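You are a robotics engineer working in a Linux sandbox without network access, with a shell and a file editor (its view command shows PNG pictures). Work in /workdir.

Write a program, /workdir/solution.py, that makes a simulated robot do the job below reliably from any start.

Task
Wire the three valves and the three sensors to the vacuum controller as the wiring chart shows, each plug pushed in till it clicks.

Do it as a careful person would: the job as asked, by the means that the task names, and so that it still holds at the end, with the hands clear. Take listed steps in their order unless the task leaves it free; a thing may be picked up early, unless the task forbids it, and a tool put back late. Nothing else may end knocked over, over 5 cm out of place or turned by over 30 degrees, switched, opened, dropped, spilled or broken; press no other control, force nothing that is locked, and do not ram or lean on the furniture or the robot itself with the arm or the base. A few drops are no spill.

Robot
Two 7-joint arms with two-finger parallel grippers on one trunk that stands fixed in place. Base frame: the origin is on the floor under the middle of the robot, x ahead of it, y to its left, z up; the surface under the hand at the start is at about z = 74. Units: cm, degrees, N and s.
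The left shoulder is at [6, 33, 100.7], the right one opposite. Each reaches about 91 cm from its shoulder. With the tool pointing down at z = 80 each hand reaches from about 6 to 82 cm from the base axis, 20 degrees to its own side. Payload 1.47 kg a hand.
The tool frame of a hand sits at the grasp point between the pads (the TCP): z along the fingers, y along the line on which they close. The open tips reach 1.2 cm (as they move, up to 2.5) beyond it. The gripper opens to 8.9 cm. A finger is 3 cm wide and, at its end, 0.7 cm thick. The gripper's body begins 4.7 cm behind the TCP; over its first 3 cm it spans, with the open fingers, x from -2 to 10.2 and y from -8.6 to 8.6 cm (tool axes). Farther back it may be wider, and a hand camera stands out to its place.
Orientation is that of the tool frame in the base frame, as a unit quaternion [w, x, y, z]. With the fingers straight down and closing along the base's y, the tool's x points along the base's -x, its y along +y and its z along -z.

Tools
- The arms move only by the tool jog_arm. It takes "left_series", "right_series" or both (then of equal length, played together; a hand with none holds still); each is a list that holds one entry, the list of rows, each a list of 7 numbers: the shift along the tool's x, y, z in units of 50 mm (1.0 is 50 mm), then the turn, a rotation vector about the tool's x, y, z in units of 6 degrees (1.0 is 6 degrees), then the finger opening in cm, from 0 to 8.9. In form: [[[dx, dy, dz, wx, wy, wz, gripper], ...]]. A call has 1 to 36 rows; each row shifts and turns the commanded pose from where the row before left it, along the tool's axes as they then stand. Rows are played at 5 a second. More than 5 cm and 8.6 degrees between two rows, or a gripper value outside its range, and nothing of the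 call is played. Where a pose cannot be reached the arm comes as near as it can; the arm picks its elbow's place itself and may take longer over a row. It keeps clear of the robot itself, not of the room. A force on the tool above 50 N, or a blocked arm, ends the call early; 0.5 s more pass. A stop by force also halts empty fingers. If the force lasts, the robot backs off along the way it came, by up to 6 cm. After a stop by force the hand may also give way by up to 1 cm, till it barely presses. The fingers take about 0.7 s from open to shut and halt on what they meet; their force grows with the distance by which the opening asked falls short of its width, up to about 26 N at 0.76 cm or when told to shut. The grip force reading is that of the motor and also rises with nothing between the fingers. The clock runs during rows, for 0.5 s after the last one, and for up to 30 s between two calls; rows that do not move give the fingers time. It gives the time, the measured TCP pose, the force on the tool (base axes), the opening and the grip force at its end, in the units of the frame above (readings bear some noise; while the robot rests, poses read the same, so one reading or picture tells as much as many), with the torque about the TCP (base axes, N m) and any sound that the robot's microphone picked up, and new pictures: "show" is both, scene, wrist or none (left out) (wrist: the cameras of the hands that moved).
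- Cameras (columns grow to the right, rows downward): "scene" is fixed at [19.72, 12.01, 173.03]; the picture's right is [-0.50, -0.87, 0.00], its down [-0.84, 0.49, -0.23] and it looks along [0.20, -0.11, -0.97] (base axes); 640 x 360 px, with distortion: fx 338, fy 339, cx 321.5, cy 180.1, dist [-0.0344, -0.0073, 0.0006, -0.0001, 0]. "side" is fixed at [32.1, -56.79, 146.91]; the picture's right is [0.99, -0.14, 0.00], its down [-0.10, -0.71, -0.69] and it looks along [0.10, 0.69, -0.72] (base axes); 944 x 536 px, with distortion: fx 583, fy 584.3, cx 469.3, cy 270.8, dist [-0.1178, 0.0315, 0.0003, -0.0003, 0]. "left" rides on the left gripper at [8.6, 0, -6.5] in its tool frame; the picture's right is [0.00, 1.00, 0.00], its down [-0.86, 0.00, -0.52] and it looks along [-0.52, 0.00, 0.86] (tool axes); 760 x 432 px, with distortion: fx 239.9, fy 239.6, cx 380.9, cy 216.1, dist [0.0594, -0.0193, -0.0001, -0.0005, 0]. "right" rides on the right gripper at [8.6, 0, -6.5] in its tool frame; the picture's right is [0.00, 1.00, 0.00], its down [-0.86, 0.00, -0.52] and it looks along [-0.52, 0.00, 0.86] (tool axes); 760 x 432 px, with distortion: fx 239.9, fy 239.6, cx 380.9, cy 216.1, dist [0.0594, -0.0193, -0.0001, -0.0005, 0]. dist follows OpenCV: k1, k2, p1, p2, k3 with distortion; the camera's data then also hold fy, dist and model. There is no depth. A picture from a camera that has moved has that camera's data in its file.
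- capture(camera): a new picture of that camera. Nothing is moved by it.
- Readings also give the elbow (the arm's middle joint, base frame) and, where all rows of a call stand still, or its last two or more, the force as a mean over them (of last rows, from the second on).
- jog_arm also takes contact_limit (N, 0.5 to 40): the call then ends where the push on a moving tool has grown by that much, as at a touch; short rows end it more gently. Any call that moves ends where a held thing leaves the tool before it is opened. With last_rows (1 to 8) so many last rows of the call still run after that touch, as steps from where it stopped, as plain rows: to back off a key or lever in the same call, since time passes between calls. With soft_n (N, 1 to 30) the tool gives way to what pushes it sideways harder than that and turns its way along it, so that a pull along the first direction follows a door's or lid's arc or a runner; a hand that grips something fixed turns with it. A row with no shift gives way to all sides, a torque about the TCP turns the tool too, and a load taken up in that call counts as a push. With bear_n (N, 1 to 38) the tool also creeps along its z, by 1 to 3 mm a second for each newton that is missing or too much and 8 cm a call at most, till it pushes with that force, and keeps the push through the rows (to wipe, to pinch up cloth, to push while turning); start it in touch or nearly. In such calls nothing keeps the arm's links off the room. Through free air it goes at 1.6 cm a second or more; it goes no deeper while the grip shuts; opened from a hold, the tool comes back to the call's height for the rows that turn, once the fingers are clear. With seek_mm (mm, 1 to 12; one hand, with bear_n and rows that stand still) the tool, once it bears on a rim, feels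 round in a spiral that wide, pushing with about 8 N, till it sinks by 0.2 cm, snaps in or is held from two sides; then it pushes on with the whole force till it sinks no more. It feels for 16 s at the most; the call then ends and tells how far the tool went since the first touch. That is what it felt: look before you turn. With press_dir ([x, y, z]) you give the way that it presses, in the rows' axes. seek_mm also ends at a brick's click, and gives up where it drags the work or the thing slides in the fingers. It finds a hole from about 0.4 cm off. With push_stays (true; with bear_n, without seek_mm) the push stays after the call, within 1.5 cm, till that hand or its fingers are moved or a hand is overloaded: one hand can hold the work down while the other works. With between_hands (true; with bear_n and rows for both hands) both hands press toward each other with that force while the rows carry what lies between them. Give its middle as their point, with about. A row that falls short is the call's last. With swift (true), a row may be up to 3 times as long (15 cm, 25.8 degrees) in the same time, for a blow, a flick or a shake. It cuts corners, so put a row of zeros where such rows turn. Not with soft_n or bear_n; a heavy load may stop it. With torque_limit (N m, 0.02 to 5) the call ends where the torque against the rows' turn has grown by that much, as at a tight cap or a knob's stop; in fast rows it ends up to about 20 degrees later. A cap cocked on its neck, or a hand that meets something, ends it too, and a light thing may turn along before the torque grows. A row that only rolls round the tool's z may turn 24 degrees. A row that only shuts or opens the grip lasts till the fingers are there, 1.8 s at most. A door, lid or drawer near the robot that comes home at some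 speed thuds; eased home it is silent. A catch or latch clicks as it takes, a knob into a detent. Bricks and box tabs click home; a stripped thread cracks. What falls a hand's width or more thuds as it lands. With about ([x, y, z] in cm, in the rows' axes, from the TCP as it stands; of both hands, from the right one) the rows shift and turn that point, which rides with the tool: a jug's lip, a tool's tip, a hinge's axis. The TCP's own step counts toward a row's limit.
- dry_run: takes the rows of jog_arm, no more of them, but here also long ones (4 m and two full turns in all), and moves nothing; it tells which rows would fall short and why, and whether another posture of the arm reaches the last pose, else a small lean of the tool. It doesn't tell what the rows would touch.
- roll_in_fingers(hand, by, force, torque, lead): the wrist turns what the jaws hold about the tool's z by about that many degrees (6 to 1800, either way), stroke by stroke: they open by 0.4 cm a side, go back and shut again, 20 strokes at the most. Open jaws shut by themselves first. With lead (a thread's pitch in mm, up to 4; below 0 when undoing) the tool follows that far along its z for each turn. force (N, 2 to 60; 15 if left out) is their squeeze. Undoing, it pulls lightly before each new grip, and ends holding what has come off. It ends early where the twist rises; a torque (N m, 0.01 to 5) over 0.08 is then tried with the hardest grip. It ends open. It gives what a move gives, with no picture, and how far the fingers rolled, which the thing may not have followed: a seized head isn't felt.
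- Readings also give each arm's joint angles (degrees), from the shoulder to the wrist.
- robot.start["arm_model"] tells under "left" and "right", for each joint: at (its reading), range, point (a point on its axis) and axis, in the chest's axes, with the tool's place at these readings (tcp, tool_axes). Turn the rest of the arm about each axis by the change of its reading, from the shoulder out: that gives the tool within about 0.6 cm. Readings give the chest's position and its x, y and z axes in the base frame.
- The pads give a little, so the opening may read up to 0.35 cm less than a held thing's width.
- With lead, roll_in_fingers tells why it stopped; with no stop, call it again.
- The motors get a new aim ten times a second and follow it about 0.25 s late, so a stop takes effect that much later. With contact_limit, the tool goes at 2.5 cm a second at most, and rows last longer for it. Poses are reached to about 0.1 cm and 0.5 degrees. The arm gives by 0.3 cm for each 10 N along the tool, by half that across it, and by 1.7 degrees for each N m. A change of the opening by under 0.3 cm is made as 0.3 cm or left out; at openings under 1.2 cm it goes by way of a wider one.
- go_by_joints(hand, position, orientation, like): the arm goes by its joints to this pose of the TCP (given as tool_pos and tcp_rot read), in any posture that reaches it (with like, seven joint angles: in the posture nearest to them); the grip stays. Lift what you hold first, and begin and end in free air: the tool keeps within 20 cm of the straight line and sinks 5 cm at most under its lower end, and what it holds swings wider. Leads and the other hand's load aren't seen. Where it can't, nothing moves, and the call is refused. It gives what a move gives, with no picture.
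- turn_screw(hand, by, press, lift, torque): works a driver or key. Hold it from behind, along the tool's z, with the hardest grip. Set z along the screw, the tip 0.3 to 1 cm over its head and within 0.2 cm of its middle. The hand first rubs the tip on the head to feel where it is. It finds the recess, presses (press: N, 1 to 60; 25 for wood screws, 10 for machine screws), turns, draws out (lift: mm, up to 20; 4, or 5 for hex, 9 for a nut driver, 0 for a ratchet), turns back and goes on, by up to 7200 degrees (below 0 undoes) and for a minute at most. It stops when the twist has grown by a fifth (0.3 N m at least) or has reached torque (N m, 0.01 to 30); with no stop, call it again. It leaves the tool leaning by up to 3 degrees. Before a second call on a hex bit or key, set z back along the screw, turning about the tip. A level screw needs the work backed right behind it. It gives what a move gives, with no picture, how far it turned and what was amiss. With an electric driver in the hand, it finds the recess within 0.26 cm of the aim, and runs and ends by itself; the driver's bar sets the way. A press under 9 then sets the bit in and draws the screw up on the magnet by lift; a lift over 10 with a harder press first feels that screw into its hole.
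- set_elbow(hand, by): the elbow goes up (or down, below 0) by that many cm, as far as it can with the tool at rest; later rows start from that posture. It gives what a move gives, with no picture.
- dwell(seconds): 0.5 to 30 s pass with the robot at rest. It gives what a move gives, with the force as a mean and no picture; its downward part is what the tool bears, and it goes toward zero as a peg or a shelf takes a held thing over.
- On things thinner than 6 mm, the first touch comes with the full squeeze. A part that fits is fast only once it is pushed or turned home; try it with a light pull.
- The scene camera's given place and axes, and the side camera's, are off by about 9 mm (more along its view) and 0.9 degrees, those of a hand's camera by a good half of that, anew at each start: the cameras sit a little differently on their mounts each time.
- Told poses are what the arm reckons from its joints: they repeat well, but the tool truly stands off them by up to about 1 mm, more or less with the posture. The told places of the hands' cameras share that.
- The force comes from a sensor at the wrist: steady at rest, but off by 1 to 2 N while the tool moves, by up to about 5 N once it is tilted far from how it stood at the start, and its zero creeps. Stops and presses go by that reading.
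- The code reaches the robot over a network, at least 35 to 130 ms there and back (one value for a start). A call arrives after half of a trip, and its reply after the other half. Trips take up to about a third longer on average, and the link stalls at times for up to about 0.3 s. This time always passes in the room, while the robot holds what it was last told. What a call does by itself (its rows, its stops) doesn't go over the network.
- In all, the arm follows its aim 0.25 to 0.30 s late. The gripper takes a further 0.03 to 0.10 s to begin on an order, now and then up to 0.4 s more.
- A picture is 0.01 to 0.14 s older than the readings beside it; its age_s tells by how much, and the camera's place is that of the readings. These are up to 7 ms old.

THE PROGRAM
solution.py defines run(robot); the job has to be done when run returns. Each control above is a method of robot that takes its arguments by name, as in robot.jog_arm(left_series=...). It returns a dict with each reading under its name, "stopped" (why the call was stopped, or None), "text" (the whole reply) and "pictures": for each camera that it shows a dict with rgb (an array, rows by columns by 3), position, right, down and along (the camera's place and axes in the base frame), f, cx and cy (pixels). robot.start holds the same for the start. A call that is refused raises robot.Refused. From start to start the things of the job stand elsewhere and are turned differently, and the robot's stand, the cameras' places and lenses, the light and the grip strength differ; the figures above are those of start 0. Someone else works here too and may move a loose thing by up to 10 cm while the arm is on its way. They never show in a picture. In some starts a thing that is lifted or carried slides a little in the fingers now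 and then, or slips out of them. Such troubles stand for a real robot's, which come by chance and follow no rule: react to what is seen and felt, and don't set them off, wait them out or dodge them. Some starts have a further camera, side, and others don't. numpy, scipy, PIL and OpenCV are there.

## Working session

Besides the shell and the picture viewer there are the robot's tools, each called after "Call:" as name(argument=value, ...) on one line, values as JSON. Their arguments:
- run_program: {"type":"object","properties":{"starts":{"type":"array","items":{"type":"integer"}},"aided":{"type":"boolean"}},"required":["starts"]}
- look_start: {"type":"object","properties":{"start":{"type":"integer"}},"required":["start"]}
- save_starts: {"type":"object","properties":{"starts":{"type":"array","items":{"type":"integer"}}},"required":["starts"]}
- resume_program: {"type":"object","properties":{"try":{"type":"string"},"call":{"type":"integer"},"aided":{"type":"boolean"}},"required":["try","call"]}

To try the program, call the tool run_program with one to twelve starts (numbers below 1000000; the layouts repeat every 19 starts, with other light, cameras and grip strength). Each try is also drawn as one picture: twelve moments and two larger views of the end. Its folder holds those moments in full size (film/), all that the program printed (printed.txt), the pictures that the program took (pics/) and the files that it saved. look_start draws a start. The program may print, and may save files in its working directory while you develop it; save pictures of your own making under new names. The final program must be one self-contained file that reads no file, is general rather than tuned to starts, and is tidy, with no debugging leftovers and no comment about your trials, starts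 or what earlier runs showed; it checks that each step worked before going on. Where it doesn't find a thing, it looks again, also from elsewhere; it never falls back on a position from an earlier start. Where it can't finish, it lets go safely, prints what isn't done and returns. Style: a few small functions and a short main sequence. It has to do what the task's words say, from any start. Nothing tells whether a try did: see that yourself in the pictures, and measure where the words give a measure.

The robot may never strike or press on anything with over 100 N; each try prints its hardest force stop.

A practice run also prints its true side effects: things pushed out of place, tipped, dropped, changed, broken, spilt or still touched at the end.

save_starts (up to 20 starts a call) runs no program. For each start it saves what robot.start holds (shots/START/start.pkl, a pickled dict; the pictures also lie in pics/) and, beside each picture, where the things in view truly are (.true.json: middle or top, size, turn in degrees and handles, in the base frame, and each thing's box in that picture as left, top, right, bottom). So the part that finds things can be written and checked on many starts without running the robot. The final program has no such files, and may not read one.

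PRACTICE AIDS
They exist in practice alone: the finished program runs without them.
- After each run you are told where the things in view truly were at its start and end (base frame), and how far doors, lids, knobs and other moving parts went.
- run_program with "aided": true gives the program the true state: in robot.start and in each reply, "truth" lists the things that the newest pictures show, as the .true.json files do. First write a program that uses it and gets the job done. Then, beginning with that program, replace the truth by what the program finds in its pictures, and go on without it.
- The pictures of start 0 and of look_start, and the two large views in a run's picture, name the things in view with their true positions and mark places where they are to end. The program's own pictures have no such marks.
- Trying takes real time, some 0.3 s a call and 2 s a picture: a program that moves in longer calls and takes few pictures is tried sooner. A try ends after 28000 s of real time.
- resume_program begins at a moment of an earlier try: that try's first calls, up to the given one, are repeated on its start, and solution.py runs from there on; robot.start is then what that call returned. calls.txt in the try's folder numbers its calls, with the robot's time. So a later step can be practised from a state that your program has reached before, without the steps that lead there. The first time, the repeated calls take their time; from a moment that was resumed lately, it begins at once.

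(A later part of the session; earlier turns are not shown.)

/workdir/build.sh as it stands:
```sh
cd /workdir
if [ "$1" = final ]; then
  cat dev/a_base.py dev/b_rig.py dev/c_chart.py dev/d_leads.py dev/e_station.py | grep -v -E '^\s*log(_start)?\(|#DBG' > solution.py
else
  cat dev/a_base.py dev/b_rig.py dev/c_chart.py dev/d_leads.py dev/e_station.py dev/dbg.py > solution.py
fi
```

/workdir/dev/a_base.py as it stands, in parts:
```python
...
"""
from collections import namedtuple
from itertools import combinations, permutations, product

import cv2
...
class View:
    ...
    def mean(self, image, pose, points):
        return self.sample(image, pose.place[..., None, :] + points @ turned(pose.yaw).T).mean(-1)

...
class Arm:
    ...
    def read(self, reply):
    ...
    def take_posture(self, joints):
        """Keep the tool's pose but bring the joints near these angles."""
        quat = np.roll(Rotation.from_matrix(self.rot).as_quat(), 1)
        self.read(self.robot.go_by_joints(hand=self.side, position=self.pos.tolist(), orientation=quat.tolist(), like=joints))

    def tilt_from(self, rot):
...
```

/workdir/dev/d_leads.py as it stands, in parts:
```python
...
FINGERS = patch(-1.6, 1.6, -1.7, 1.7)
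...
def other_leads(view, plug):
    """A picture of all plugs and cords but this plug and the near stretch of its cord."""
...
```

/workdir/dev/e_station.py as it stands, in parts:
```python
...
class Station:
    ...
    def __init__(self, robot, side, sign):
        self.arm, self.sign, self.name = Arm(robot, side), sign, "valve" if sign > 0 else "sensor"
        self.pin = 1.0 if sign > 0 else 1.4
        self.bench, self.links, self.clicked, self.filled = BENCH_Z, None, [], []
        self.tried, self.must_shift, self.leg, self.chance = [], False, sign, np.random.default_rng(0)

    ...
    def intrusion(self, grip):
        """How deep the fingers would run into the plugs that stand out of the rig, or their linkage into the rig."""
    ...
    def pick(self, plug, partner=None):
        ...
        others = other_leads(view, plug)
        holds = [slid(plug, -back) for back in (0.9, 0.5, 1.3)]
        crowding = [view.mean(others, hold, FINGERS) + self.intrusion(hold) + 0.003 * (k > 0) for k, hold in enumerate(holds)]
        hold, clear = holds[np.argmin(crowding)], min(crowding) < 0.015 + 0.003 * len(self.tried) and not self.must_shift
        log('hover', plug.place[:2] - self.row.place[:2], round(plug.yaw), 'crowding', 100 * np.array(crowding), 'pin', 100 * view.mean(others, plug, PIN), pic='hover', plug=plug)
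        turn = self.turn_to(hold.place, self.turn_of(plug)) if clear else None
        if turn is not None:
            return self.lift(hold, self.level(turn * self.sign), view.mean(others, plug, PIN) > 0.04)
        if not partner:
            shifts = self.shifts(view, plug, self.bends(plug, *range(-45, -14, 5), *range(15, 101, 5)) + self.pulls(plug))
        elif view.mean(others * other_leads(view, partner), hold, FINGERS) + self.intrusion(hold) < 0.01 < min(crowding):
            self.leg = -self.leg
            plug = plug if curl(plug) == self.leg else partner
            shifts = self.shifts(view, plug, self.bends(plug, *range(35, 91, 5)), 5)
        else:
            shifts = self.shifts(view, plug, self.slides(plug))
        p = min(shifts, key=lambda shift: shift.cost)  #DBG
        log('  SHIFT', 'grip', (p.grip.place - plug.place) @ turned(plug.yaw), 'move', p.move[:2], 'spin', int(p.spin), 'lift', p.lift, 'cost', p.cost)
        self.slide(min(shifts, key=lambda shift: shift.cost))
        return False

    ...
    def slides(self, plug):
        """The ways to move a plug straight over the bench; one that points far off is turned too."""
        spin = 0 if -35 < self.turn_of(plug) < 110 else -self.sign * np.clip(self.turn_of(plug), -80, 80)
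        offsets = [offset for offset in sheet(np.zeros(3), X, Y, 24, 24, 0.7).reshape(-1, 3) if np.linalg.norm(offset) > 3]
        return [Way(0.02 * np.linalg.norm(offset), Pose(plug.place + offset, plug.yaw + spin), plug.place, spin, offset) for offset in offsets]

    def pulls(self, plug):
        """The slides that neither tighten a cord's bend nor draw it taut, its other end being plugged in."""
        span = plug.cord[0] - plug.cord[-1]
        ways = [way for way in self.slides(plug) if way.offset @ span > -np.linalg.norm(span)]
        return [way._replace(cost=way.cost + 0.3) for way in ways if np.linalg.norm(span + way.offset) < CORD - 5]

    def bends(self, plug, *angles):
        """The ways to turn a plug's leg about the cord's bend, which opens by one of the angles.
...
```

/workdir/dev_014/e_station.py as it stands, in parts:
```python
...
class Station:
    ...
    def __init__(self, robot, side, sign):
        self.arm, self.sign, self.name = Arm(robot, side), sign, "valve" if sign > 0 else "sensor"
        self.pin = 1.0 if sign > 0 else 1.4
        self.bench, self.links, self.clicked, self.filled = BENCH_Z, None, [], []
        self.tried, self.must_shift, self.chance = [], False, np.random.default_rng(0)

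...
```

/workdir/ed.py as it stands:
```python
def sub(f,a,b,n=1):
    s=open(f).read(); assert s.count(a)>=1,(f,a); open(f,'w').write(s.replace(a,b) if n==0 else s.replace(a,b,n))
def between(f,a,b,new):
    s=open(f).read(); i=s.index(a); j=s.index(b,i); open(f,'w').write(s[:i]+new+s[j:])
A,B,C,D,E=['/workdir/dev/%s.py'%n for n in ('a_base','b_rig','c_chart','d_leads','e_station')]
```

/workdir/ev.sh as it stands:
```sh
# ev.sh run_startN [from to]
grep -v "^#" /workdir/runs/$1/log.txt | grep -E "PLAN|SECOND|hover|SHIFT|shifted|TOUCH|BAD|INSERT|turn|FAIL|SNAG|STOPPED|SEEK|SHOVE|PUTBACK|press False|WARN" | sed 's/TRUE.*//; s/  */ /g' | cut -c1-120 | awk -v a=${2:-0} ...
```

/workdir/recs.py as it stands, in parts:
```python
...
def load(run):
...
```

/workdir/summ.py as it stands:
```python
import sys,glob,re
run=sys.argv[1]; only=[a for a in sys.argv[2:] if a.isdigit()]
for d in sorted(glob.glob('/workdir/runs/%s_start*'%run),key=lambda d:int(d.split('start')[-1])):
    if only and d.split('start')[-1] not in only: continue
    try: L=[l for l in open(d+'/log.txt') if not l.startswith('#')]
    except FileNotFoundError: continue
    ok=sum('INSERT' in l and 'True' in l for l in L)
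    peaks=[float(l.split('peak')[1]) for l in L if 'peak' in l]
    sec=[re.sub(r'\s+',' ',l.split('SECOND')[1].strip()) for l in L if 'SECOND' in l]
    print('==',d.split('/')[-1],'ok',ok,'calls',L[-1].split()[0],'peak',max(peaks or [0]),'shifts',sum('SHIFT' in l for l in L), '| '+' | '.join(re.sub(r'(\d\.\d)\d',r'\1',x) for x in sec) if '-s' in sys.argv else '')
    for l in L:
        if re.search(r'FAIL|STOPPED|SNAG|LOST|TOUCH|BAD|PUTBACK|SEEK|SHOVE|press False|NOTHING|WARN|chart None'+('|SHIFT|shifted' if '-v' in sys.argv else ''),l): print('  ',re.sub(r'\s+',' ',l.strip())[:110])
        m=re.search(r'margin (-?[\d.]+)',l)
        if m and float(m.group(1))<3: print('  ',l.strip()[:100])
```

```bash
cd /workdir; cat > /tmp/e.py <<'E'
from ed import *
sub(A,'''from collections import namedtuple
''','''from collections import namedtuple
from contextlib import suppress
''')
sub(A,'''        """Keep the tool's pose but bring the joints near these angles."""
        quat = np.roll(Rotation.from_matrix(self.rot).as_quat(), 1)
        self.read(self.robot.go_by_joints(hand=self.side, position=self.pos.tolist(), orientation=quat.tolist(), like=joints))
''','''        """Keep the tool's pose but bring the joints near these angles, if the arm can."""
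        quat = np.roll(Rotation.from_matrix(self.rot).as_quat(), 1).tolist()
        with suppress(self.robot.Refused):
            self.read(self.robot.go_by_joints(hand=self.side, position=self.pos.tolist(), orientation=quat, like=joints))
''')
between(E,'''        if not partner:
            shifts = self.shifts(view, plug, self.bends''','''        p = min(shifts''','''        if not partner:
            shifts = self.shifts(view, plug, self.bends(plug, *range(-45, -14, 5), *range(15, 101, 5)) + self.pulls(plug))
        else:
            shifts = [shift for end in (plug, partner) for shift in self.shifts(view, end, self.slides(end))]
            if view.mean(others * other_leads(view, partner), hold, FINGERS) + self.intrusion(hold) < 0.01 < min(crowding):
                hops = [shift for end in (plug, partner) for shift in self.shifts(view, end, self.bends(end, *range(35, 61, 5)), 5)]
                shifts += [hop._replace(cost=hop.cost - 1) for hop in hops]
''')
sub(E,"self.tried, self.must_shift, self.leg, self.chance = [], False, sign, np.random.default_rng(0)","self.tried, self.must_shift, self.chance = [], False, np.random.default_rng(0)")
E
PYTHONPATH=. python3 /tmp/e.py; ls shots/0 shots/0/pics; python3 - <<'E'
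import json,glob
for s in range(19):
    seen={}
    for f in glob.glob(f'/workdir/shots/{s}/pics/*.true.json'):
        d=json.load(open(f))
        d=d if isinstance(d,list) else d.get('things',d)
        for t in d:
            seen[t['name']]=t
    out=[]
    for n,t in seen.items():
        c=t.get('centre') or t.get('middle') or t.get('top')
        sz=t.get('size')
        top=(t['top'][2] if isinstance(t.get('top'),list) else c[2]+sz[2]/2)
        if top>90: out.append((n[:14],[round(x) for x in c[:2]],round(top)))
    print(s,out)
E
```

```text
shots/0:
pics
start.pkl

shots/0/pics:
000_left.json
000_left.png
000_left.true.json
000_right.json
000_right.png
000_right.true.json
000_scene.json
000_scene.png
000_scene.true.json
000_side.json
000_side.png
000_side.true.jsonTraceback (most recent call last):
  File "<stdin>", line 13, in <module>
TypeError: 'NoneType' object is not subscriptable
```

```bash
cd /workdir; head -c 1200 shots/0/pics/000_scene.true.json
```

```text
{"time_s": 0.0, "things": [{"name": "orange lead", "centre": [31.5, 13.6, 74.5], "corners": [[25.9, 15.1, 74.3], [36.7, 8.6, 74.6], [38.7, 12.0, 74.6], [27.9, 17.8, 74.7]], "top_z": 74.7, "box": [277, 196, 296, 243]}, {"name": "orange plug", "centre": [40.6, 11.0, 74.6], "size": [1.3, 1.3, 4.8], "yaw": 64.0, "tilt": 90, "foot_top_z": [73.9, 75.4], "box": [278, 181, 282, 196]}, {"name": "orange plug", "centre": [38.6, 7.6, 74.6], "size": [1.3, 1.3, 4.8], "yaw": 63.0, "tilt": 90, "foot_top_z": [73.9, 75.4], "box": [291, 181, 296, 197]}, {"name": "orange lead", "centre": [33.6, 18.9, 74.3], "corners": [[28.3, 20.3, 74.2], [28.1, 16.9, 74.2], [40.6, 17.7, 74.6], [40.5, 21.4, 74.6]], "top_z": 74.7, "box": [249, 200, 283, 243]}, {"name": "orange plug", "centre": [42.6, 21.6, 74.6], "size": [1.3, 1.3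, 4.8], "yaw": 96.0, "tilt": 90, "foot_top_z": [74.0, 75.3], "box": [239, 194, 249, 208]}, {"name": "orange plug", "centre": [42.8, 18.0, 74.6], "size": [1.3, 1.3, 4.8], "yaw": 98.0, "tilt": 90, "foot_top_z": [74.0, 75.3], "box": [250, 187, 261, 201]}, {"name": "orange lead", "centre": [31.5, 34.5, 74.3], "corners": [[25.9, 34.4, 74.2], [37.4, 30.1, 74.6], [38.9, 34.4, 74.6], [27.1, 37.9, 74.2
```

```bash
cd /workdir; python3 - <<'E'
import json,glob
for s in range(19):
    seen={}
    for f in glob.glob(f'/workdir/shots/{s}/pics/*.true.json'):
        for t in json.load(open(f))['things']: seen[t['name']]=t
    out=[]
    for n,t in seen.items():
        top=t.get('top_z') or (t.get('foot_top_z') or [0,0])[1]
        if top>86: out.append((n[:14],[round(x) for x in (t.get('centre') or t.get('top'))[:2]],round(top)))
    print(s,out)
E
sh build.sh; python3 -c "import ast;ast.parse(open('solution.py').read())"
```

```text
0 []
1 []
2 []
3 []
4 []
5 []
6 []
7 []
8 []
9 []
10 []
11 []
12 []
13 []
14 []
15 []
16 []
17 []
18 []
```

Call:
run_program(starts=[32,37,19,34,20,22,21,23,27,30], aided=true)

```text
start 32: the program ran to its end; ended at 728 s after 399 calls; force stops 0; side effects: none; picture: runs/025_start32/film.png
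truly, at the start (base frame, cm): orange lead middle [36.4, 10.4, 74.3]; orange plug middle [45.7, 12.0, 74.6], turned 87.0 degrees; orange plug middle [45.5, 7.4, 74.6], turned 86.0 degrees; orange lead middle [35.8, 17.7, 74.3]; orange plug middle [44.9, 20.4, 74.6], turned 93.0 degrees; orange plug middle [45.1, 15.8, 74.6], turned 93.0 degrees; orange lead middle [31.1, 28.0, 74.3]; orange plug middle [39.7, 32.1, 74.6], turned 101.0 degrees; orange plug middle [40.6, 27.6, 74.6], turned 101.0 degrees; blue lead middle [38.5, 3.8, 74.3]; blue plug middle [48.3, 3.1, 74.6], turned 72.0 degrees; blue plug middle [46.8, -1.3, 74.6], turned 72.0 degrees; blue lead middle [31.7, -9.3, 74.3]; blue plug middle [40.5, -5.4, 74.6], turned 100.0 degrees; blue plug middle [41.4, -9.9, 74.6], turned 100.0 degrees; blue lead middle [36.5, -23.4, 74.3]
truly, at the end (base frame, cm): orange lead middle [43.2, 14.8, 76.3]; orange plug middle [51.7, 21.8, 77.6], turned 91.0 degrees; orange plug middle [51.8, 7.9, 77.6], turned 90.0 degrees; orange lead middle [43.0, 21.0, 75.9]; orange plug middle [51.8, 26.5, 77.6], turned 90.0 degrees; orange plug middle [51.8, 15.5, 77.6], turned 90.0 degrees; orange lead middle [44.0, 21.5, 76.7]; orange plug middle [51.7, 31.2, 77.6], turned 90.0 degrees; orange plug middle [51.6, 11.8, 77.6], turned 89.0 degrees; blue lead middle [43.8, -5.1, 76.5]; blue plug middle [51.9, 4.1, 77.6], turned 91.0 degrees; blue plug middle [51.9, -14.5, 77.6], turned 90.0 degrees; blue lead middle [43.0, -4.7, 76.0]; blue plug middle [52.0, 0.3, 77.6], turned 90.0 degrees; blue plug middle [52.0, -9.8, 77.6], turned 90.0 degrees; blue lead middle [43.4, -11.3, 76.4]

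start 37: the program ran to its end; ended at 958 s after 482 calls; force stops 0; side effects: none; picture: runs/025_start37/film.png
truly, at the start (base frame, cm): orange lead middle [37.8, 11.5, 74.3]; orange plug middle [47.2, 12.9, 74.6], turned 85.0 degrees; orange plug middle [46.8, 8.3, 74.6], turned 85.0 degrees; orange lead middle [28.4, 19.8, 74.3]; orange plug middle [37.8, 20.9, 74.7], turned 82.0 degrees; orange plug middle [37.3, 16.3, 74.6], turned 82.0 degrees; orange lead middle [34.0, 24.4, 74.4]; orange plug middle [41.3, 30.3, 74.6], turned 115.0 degrees; orange plug middle [43.3, 26.2, 74.6], turned 115.0 degrees; blue lead middle [32.3, 2.1, 74.3]; blue plug middle [41.6, 4.8, 74.6], turned 92.0 degrees; blue plug middle [41.8, 0.2, 74.6], turned 93.0 degrees; blue lead middle [31.1, -9.3, 74.3]; blue plug middle [40.7, -7.8, 74.6], turned 86.0 degrees; blue plug middle [40.3, -12.4, 74.6], turned 86.0 degrees; blue lead middle [33.6, -20.5, 74.3]
truly, at the end (base frame, cm): orange lead middle [43.3, 14.8, 75.9]; orange plug middle [51.8, 21.8, 77.6], turned 90.0 degrees; orange plug middle [51.8, 7.9, 77.6], turned 90.0 degrees; orange lead middle [45.5, 22.8, 76.6]; orange plug middle [51.8, 26.5, 77.6], turned 91.0 degrees; orange plug middle [51.6, 15.6, 77.6], turned 88.0 degrees; orange lead middle [44.3, 21.5, 76.0]; orange plug middle [51.7, 31.1, 77.6], turned 93.0 degrees; orange plug middle [51.7, 11.8, 77.6], turned 87.0 degrees; blue lead middle [43.9, -5.2, 76.3]; blue plug middle [51.9, 4.1, 77.6], turned 91.0 degrees; blue plug middle [52.0, -14.5, 77.6], turned 90.0 degrees; blue lead middle [42.9, -4.8, 76.0]; blue plug middle [52.0, 0.3, 77.6], turned 90.0 degrees; blue plug middle [51.9, -9.8, 77.6], turned 90.0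 degrees; blue lead middle [43.4, -11.3, 76.4]

start 19: the program ran to its end; ended at 800 s after 448 calls; force stops 0; side effects: none; picture: runs/025_start19/film.png
truly, at the start (base frame, cm): orange lead middle [31.5, 13.7, 74.5]; orange plug middle [40.6, 11.0, 74.6], turned 64.0 degrees; orange plug middle [38.6, 7.7, 74.6], turned 63.0 degrees; orange lead middle [33.6, 18.9, 74.3]; orange plug middle [42.6, 21.6, 74.6], turned 96.0 degrees; orange plug middle [42.8, 18.1, 74.6], turned 98.0 degrees; orange lead middle [31.4, 34.5, 74.3]; orange plug middle [40.9, 33.7, 74.6], turned 71.0 degrees; orange plug middle [39.4, 29.4, 74.6], turned 71.0 degrees; blue lead middle [38.6, -0.1, 74.3]; blue plug middle [48.1, 2.1, 74.6], turned 89.0 degrees; blue plug middle [48.0, -2.5, 74.6], turned 90.0 degrees; blue lead middle [30.3, -5.9, 74.3]; blue plug middle [40.0, -6.5, 74.6], turned 73.0 degrees; blue plug middle [38.7, -10.9, 74.6], turned 73.0 degrees; blue lead middle [37.0, -22.0, 74.3]
truly, at the end (base frame, cm): orange lead middle [43.2, 14.9, 76.2]; orange plug middle [51.8, 21.8, 77.6], turned 91.0 degrees; orange plug middle [51.7, 7.9, 77.6], turned 90.0 degrees; orange lead middle [42.9, 21.0, 75.9]; orange plug middle [51.7, 26.5, 77.6], turned 90.0 degrees; orange plug middle [51.7, 15.5, 77.6], turned 90.0 degrees; orange lead middle [44.1, 21.4, 76.8]; orange plug middle [51.7, 31.2, 77.7], turned 91.0 degrees; orange plug middle [51.8, 11.7, 77.6], turned 90.0 degrees; blue lead middle [44.3, -4.6, 76.7]; blue plug middle [52.0, 4.1, 77.6], turned 90.0 degrees; blue plug middle [52.0, -14.5, 77.6], turned 89.0 degrees; blue lead middle [43.4, -2.6, 76.1]; blue plug middle [51.9, 0.3, 77.6], turned 90.0 degrees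; blue plug middle [52.0, -9.8, 77.6], turned 90.0 degrees; blue lead middle [43.4, -11.3, 76.4]

start 34: the program ran to its end; ended at 797 s after 422 calls; force stops 0; side effects: none; picture: runs/025_start34/film.png
truly, at the start (base frame, cm): orange lead middle [48.4, -3.8, 74.3]; orange plug middle [57.4, -0.7, 74.6], turned 95.0 degrees; orange plug middle [57.8, -5.3, 74.6], turned 95.0 degrees; orange lead middle [38.8, 5.8, 74.3]; orange plug middle [48.2, 5.0, 74.6], turned 71.0 degrees; orange plug middle [46.8, 0.7, 74.6], turned 71.0 degrees; orange lead middle [47.7, 8.5, 74.3]; orange plug middle [56.5, 10.4, 74.6], turned 97.0 degrees; orange plug middle [57.1, 5.8, 74.6], turned 97.0 degrees; blue lead middle [46.0, -14.0, 74.3]; blue plug middle [55.2, -10.9, 74.6], turned 95.0 degrees; blue plug middle [55.6, -15.5, 74.6], turned 95.0 degrees; blue lead middle [42.6, -20.2, 74.3]; blue plug middle [52.3, -19.1, 74.6], turned 83.0 degrees; blue plug middle [51.7, -23.7, 74.6], turned 83.0 degrees; blue lead middle [38.9, -33.1, 74.3]
truly, at the end (base frame, cm): orange lead middle [53.2, -0.1, 76.4]; orange plug middle [61.7, 6.8, 77.6], turned 90.0 degrees; orange plug middle [61.7, -7.1, 77.6], turned 90.0 degrees; orange lead middle [52.9, 5.9, 76.1]; orange plug middle [61.6, 11.5, 77.6], turned 90.0 degrees; orange plug middle [61.8, 0.5, 77.6], turned 90.0 degrees; orange lead middle [54.2, 6.7, 76.2]; orange plug middle [61.7, 16.2, 77.6], turned 92.0 degrees; orange plug middle [61.8, -3.2, 77.6], turned 89.0 degrees; blue lead middle [53.9, -20.2, 76.5]; blue plug middle [61.9, -10.9, 77.6], turned 91.0 degrees; blue plug middle [62.0, -29.5, 77.6], turned 89.0 degrees; blue lead middle [52.8, -19.7, 76.0]; blue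 plug middle [61.9, -14.7, 77.6], turned 90.0 degrees; blue plug middle [61.9, -24.8, 77.6], turned 90.0 degrees; blue lead middle [53.4, -26.3, 76.5]

start 20: the program ran to its end; ended at 796 s after 430 calls; force stops 0; side effects: none; picture: runs/025_start20/film.png
truly, at the start (base frame, cm): orange lead middle [37.7, 4.5, 74.3]; orange plug middle [47.0, 6.3, 74.6], turned 87.0 degrees; orange plug middle [46.8, 1.7, 74.6], turned 87.0 degrees; orange lead middle [44.5, 18.8, 74.3]; orange plug middle [53.2, 15.0, 74.6], turned 53.0 degrees; orange plug middle [50.4, 11.4, 74.6], turned 53.0 degrees; orange lead middle [41.9, 27.8, 74.3]; orange plug middle [51.0, 30.5, 74.6], turned 93.0 degrees; orange plug middle [51.2, 25.9, 74.6], turned 93.0 degrees; blue lead middle [44.3, -1.4, 74.3]; blue plug middle [54.1, -1.5, 74.6], turned 72.0 degrees; blue plug middle [52.7, -5.8, 74.6], turned 72.0 degrees; blue lead middle [39.3, -11.5, 74.3]; blue plug middle [49.0, -11.1, 74.6], turned 79.0 degrees; blue plug middle [48.0, -15.6, 74.6], turned 79.0 degrees; blue lead middle [29.5, -19.7, 74.2]
truly, at the end (base frame, cm): orange lead middle [48.6, 9.5, 76.3]; orange plug middle [56.7, 16.8, 77.6], turned 92.0 degrees; orange plug middle [56.7, 2.9, 77.6], turned 90.0 degrees; orange lead middle [48.0, 15.9, 75.9]; orange plug middle [56.8, 21.5, 77.6], turned 90.0 degrees; orange plug middle [56.7, 10.5, 77.6], turned 90.0 degrees; orange lead middle [49.1, 16.4, 76.6]; orange plug middle [56.7, 26.2, 77.6], turned 90.0 degrees; orange plug middle [56.8, 6.7, 77.6], turned 89.0 degrees; blue lead middle [48.9, -10.3, 76.5]; blue plug middle [56.8, -0.9, 77.6], turned 91.0 degrees; blue plug middle [57.0, -19.5, 77.6], turned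 90.0 degrees; blue lead middle [47.9, -9.7, 75.9]; blue plug middle [56.9, -4.7, 77.6], turned 90.0 degrees; blue plug middle [56.9, -14.8, 77.6], turned 90.0 degrees; blue lead middle [48.3, -16.3, 76.3]

start 22: the program ran to its end; ended at 1007 s after 510 calls; force stops 0; side effects: none; picture: runs/025_start22/film.png
truly, at the start (base frame, cm): orange lead middle [38.0, 3.6, 74.3]; orange plug middle [47.2, 6.1, 74.6], turned 91.0 degrees; orange plug middle [47.3, 1.5, 74.6], turned 91.0 degrees; orange lead middle [42.3, 12.2, 74.3]; orange plug middle [50.0, 17.7, 74.6], turned 112.0 degrees; orange plug middle [51.7, 13.4, 74.6], turned 112.0 degrees; orange lead middle [43.4, 29.7, 74.3]; orange plug middle [52.6, 27.5, 74.6], turned 62.0 degrees; orange plug middle [50.5, 23.4, 74.6], turned 62.0 degrees; blue lead middle [40.5, -6.7, 74.3]; blue plug middle [49.2, -2.3, 74.6], turned 103.0 degrees; blue plug middle [50.3, -6.8, 74.6], turned 103.0 degrees; blue lead middle [38.3, -14.0, 74.3]; blue plug middle [47.6, -11.4, 74.6], turned 92.0 degrees; blue plug middle [47.8, -16.0, 74.6], turned 92.0 degrees; blue lead middle [42.5, -28.3, 74.3]
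truly, at the end (base frame, cm): orange lead middle [48.2, 9.9, 76.3]; orange plug middle [56.8, 16.8, 77.6], turned 90.0 degrees; orange plug middle [56.7, 2.9, 77.6], turned 90.0 degrees; orange lead middle [49.6, 15.8, 76.3]; orange plug middle [56.7, 26.2, 77.6], turned 92.0 degrees; orange plug middle [56.8, 6.7, 77.6], turned 90.0 degrees; orange lead middle [48.0, 16.1, 75.8]; orange plug middle [56.7, 21.5, 77.6], turned 91.0 degrees; orange plug middle [56.6, 10.6, 77.6], turned 88.0 degrees; blue lead middle [49.0, -10.1, 76.4]; blue plug middle [57.0, -0.9, 77.6], turned 90.0 degrees; blue plug middle [57.0, -19.5, 77.6], turned 90.0 degrees; blue lead middle [47.9, -9.8, 76.0]; blue plug middle [56.9, -4.7, 77.6], turned 90.0 degrees; blue plug middle [57.0, -14.8, 77.6], turned 90.0 degrees; blue lead middle [48.4, -16.3, 76.3]

start 21: the program ran to its end; ended at 657 s after 384 calls; force stops 0; side effects: none; picture: runs/025_start21/film.png
truly, at the start (base frame, cm): orange lead middle [31.7, 0.3, 74.3]; orange plug middle [40.6, 3.7, 74.6], turned 97.0 degrees; orange plug middle [41.1, -0.9, 74.6], turned 97.0 degrees; orange lead middle [31.8, 7.8, 74.3]; orange plug middle [40.1, 12.5, 74.6], turned 105.0 degrees; orange plug middle [41.3, 8.0, 74.6], turned 105.0 degrees; orange lead middle [33.7, 19.5, 74.3]; orange plug middle [42.4, 23.1, 74.6], turned 98.0 degrees; orange plug middle [43.1, 18.5, 74.6], turned 98.0 degrees; blue lead middle [32.6, -6.7, 74.5]; blue plug middle [42.2, -5.3, 74.6], turned 85.0 degrees; blue plug middle [41.8, -9.7, 74.6], turned 83.0 degrees; blue lead middle [38.5, -12.2, 74.3]; blue plug middle [47.7, -15.0, 74.6], turned 60.0 degrees; blue plug middle [45.4, -19.0, 74.6], turned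 60.0 degrees; blue lead middle [31.6, -26.6, 74.3]
truly, at the end (base frame, cm): orange lead middle [43.2, 4.9, 76.2]; orange plug middle [51.7, 11.8, 77.6], turned 91.0 degrees; orange plug middle [51.8, -2.1, 77.6], turned 90.0 degrees; orange lead middle [43.0, 10.9, 75.9]; orange plug middle [51.8, 16.5, 77.6], turned 90.0 degrees; orange plug middle [51.8, 5.5, 77.6], turned 90.0 degrees; orange lead middle [44.1, 11.5, 76.8]; orange plug middle [51.7, 21.2, 77.7], turned 91.0 degrees; orange plug middle [51.8, 1.8, 77.6], turned 89.0 degrees; blue lead middle [44.0, -15.1, 76.4]; blue plug middle [52.0, -5.9, 77.6], turned 91.0 degrees; blue plug middle [52.0, -24.5, 77.6], turned 90.0 degrees; blue lead middle [43.0, -14.8, 76.0]; blue plug middle [52.0, -9.7, 77.6], turned 90.0 degrees; blue plug middle [52.0, -19.8, 77.6], turned 90.0 degrees; blue lead middle [43.4, -21.3, 76.4]

start 23: the program ran to its end; ended at 897 s after 477 calls; force stops 1, the hardest at 50 N; side effects: none; picture: runs/025_start23/film.png
truly, at the start (base frame, cm): orange lead middle [27.5, -8.3, 74.3]; orange plug middle [35.2, -2.9, 74.6], turned 111.0 degrees; orange plug middle [36.9, -7.2, 74.6], turned 111.0 degrees; orange lead middle [30.7, 3.6, 74.3]; orange plug middle [39.0, 8.3, 74.6], turned 106.0 degrees; orange plug middle [40.2, 3.9, 74.6], turned 106.0 degrees; orange lead middle [30.7, 23.2, 74.3]; orange plug middle [39.7, 20.3, 74.6], turned 58.0 degrees; orange plug middle [37.3, 16.4, 74.6], turned 58.0 degrees; blue lead middle [25.5, -11.9, 74.5]; blue plug middle [35.2, -11.5, 74.7], turned 83.0 degrees; blue plug middle [34.5, -15.4, 74.6], turned 81.0 degrees; blue lead middle [23.4, -23.5, 74.4]; blue plug middle [32.4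, -22.1, 74.6], turned -76.0 degrees; blue plug middle [32.1, -26.6, 74.7], turned -116.0 degrees; blue lead middle [33.1, -35.0, 74.3]
truly, at the end (base frame, cm): orange lead middle [38.2, -0.1, 76.3]; orange plug middle [46.8, 6.8, 77.6], turned 91.0 degrees; orange plug middle [46.7, -7.1, 77.6], turned 89.0 degrees; orange lead middle [38.0, 5.9, 75.9]; orange plug middle [46.8, 11.5, 77.6], turned 90.0 degrees; orange plug middle [46.7, 0.5, 77.6], turned 89.0 degrees; orange lead middle [39.1, 6.5, 76.8]; orange plug middle [46.7, 16.2, 77.7], turned 90.0 degrees; orange plug middle [46.7, -3.2, 77.6], turned 88.0 degrees; blue lead middle [38.9, -20.2, 76.6]; blue plug middle [47.0, -10.9, 77.6], turned 90.0 degrees; blue plug middle [47.0, -29.5, 77.6], turned 90.0 degrees; blue lead middle [38.9, -19.6, 76.2]; blue plug middle [47.0, -14.7, 77.6], turned -90.0 degrees; blue plug middle [47.0, -24.8, 77.6], turned -91.0 degrees; blue lead middle [38.4, -26.3, 76.6]

start 27: the program ran to its end; ended at 669 s after 387 calls; force stops 0; side effects: none; picture: runs/025_start27/film.png
truly, at the start (base frame, cm): orange lead middle [34.4, -3.2, 74.3]; orange plug middle [43.9, -2.7, 74.6], turned 79.0 degrees; orange plug middle [43.0, -7.2, 74.6], turned 79.0 degrees; orange lead middle [35.0, 8.8, 74.5]; orange plug middle [44.1, 7.9, 74.6], turned 70.0 degrees; orange plug middle [43.5, 4.4, 74.6], turned 75.0 degrees; orange lead middle [34.8, 12.3, 74.3]; orange plug middle [42.5, 17.7, 74.6], turned 115.0 degrees; orange plug middle [43.7, 14.9, 74.6], turned 119.0 degrees; blue lead middle [35.5, -18.0, 74.3]; blue plug middle [42.5, -12.1, 74.6], turned 111.0 degrees; blue plug middle [45.8, -16.6, 74.6], turned 107.0 degrees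; blue lead middle [35.0, -20.5, 74.6]; blue plug middle [44.6, -21.8, 74.7], turned 70.0 degrees; blue plug middle [43.1, -25.7, 74.6], turned 70.0 degrees; blue lead middle [27.8, -34.7, 74.3]
truly, at the end (base frame, cm): orange lead middle [43.0, -0.1, 76.8]; orange plug middle [51.7, 6.8, 77.6], turned 91.0 degrees; orange plug middle [51.6, -7.1, 77.6], turned 90.0 degrees; orange lead middle [44.0, 7.2, 76.8]; orange plug middle [51.8, 11.5, 77.6], turned 90.0 degrees; orange plug middle [51.8, 0.5, 77.6], turned 90.0 degrees; orange lead middle [44.0, 6.8, 78.0]; orange plug middle [51.7, 16.2, 77.6], turned 90.0 degrees; orange plug middle [51.7, -3.2, 77.6], turned 88.0 degrees; blue lead middle [43.9, -20.1, 76.3]; blue plug middle [51.9, -10.9, 77.6], turned 91.0 degrees; blue plug middle [52.0, -29.4, 77.6], turned 89.0 degrees; blue lead middle [42.9, -19.7, 76.0]; blue plug middle [51.9, -14.7, 77.6], turned 90.0 degrees; blue plug middle [52.0, -24.8, 77.6], turned 90.0 degrees; blue lead middle [43.5, -26.3, 76.3]

start 30: the program ran to its end; ended at 1295 s after 642 calls; force stops 0; side effects: none; picture: runs/025_start30/film.png
truly, at the start (base frame, cm): orange lead middle [33.2, 1.0, 74.3]; orange plug middle [40.0, 7.8, 74.6], turned 122.0 degrees; orange plug middle [42.2, 3.7, 74.6], turned 122.0 degrees; orange lead middle [31.2, 12.8, 74.3]; orange plug middle [39.1, 18.0, 74.6], turned 109.0 degrees; orange plug middle [40.6, 13.6, 74.6], turned 109.0 degrees; orange lead middle [23.8, 23.9, 74.3]; orange plug middle [33.3, 24.5, 74.6], turned 80.0 degrees; orange plug middle [32.5, 20.0, 74.6], turned 80.0 degrees; blue lead middle [30.9, -9.1, 74.8]; blue plug middle [39.6, -5.0, 74.6], turned -58.0 degrees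; blue plug middle [39.7, -8.2, 74.7], turned -94.0 degrees; blue lead middle [26.0, -12.5, 74.3]; blue plug middle [35.6, -11.3, 74.6], turned 84.0 degrees; blue plug middle [35.1, -15.8, 74.6], turned 84.0 degrees; blue lead middle [31.5, -29.6, 74.3]
truly, at the end (base frame, cm): orange lead middle [38.2, 9.9, 76.1]; orange plug middle [46.7, 16.8, 77.6], turned 91.0 degrees; orange plug middle [46.7, 2.9, 77.6], turned 89.0 degrees; orange lead middle [38.0, 16.0, 75.9]; orange plug middle [46.8, 21.5, 77.6], turned 90.0 degrees; orange plug middle [46.7, 10.5, 77.5], turned 90.0 degrees; orange lead middle [39.1, 16.4, 76.6]; orange plug middle [46.6, 26.2, 77.6], turned 90.0 degrees; orange plug middle [46.8, 6.7, 77.6], turned 90.0 degrees; blue lead middle [41.0, -11.6, 77.1]; blue plug middle [47.0, -19.5, 77.6], turned 96.0 degrees; blue plug middle [46.9, -0.9, 77.6], turned -89.0 degrees; blue lead middle [39.1, -10.7, 76.0]; blue plug middle [46.9, -14.8, 77.6], turned 89.0 degrees; blue plug middle [47.0, -4.7, 77.6], turned 90.0 degrees; blue lead middle [38.4, -16.3, 76.2]
```

```bash
cd /workdir; python3 summ.py 025; cat runs/025_start*/printed.txt | head
```

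```text
== 025_start19 ok 12 calls 445 peak 21.8 shifts 3 
   308 RISE SNAG 11.31 [-0.1 0.6 -2.6]
   310 RISE SNAG 11.16 [ 0.3 0.3 -3. ]
   312 RISE SNAG 11.57 [-2.4 2.9 -0.7]
   333 RISE SNAG 8.29 [ 2.8 -0.9 -1.6]
== 025_start20 ok 12 calls 427 peak 20.2 shifts 3 
== 025_start21 ok 12 calls 381 peak 25.3 shifts 0 
== 025_start22 ok 12 calls 507 peak 21.7 shifts 7 
   132 RISE SNAG 7.18 [ 1.7 -0.2 -1.5]
   158 pinch [0.01 0.01 1.12] TOUCH
   158 BADGRASP
   170 pinch [0.01 0. 1.09] TOUCH
   181 pinch [-0. 0.04 1.08] TOUCH
   181 BADGRASP
   213 RISE SNAG 3.76 [3. 1.3 0.2]
   240 pinch [0.08 0.02 0.38] TOUCH
== 025_start23 ok 12 calls 474 peak 19.91 shifts 4 
   60 BADGRASP
   198 BADGRASP
   225 BADGRASP
== 025_start27 ok 12 calls 384 peak 21.8 shifts 0 
   318 RISE SNAG 5.91 [-1.3 -2.1 -0.2]
== 025_start30 ok 12 calls 639 peak 23.6 shifts 15 
   234   pairs ((0 4) (1 2) (3 5)) [ 4.1  -0.07  4.04] margin 0.22
   241 pinch [0.03 0.08 0.9 ] TOUCH
   245   pairs ((0 4) (1 5) (2 3)) [4.32 4.24 0.1 ] margin 0.33
   267 pinch [ 0.11 -0.1 0.56] TOUCH
   267 BADGRASP
   278 pinch [ 0.06 -0. 0.74] TOUCH
   289 pinch [0.06 0.03 0.76] TOUCH
   289 BADGRASP
   300 pinch [-0.02 0.04 0.77] TOUCH
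   311 pinch [-0. 0. 0.73] TOUCH
   311 BADGRASP
   507 press False [-1.28 0.03 -0.04] [-21.7 -2.7 1.6] peak 21.70
   510 SEEK [-0.47 -0.04 -0.17] [-0.5 0.2 0.3] [ 0.69 2.41 -0.15] False
   523 plugs 0 1 () WARN
   590 pinch [0.04 0.05 0.31] TOUCH
   618 press False [-1.22 -0.03 -0.02] [-22.6 -1.9 1.5] peak 22.60
   621 SEEK [-0.54 0.03 0.22] [-0.6 0.1 0.3] [-0.23 0.92 0.43] False
== 025_start32 ok 12 calls 396 peak 21.6 shifts 1 
== 025_start34 ok 12 calls 419 peak 18.8 shifts 3 
== 025_start37 ok 12 calls 479 peak 20.8 shifts 7 
   190 pinch [ 0.09 -0.01 0.27] TOUCH
```

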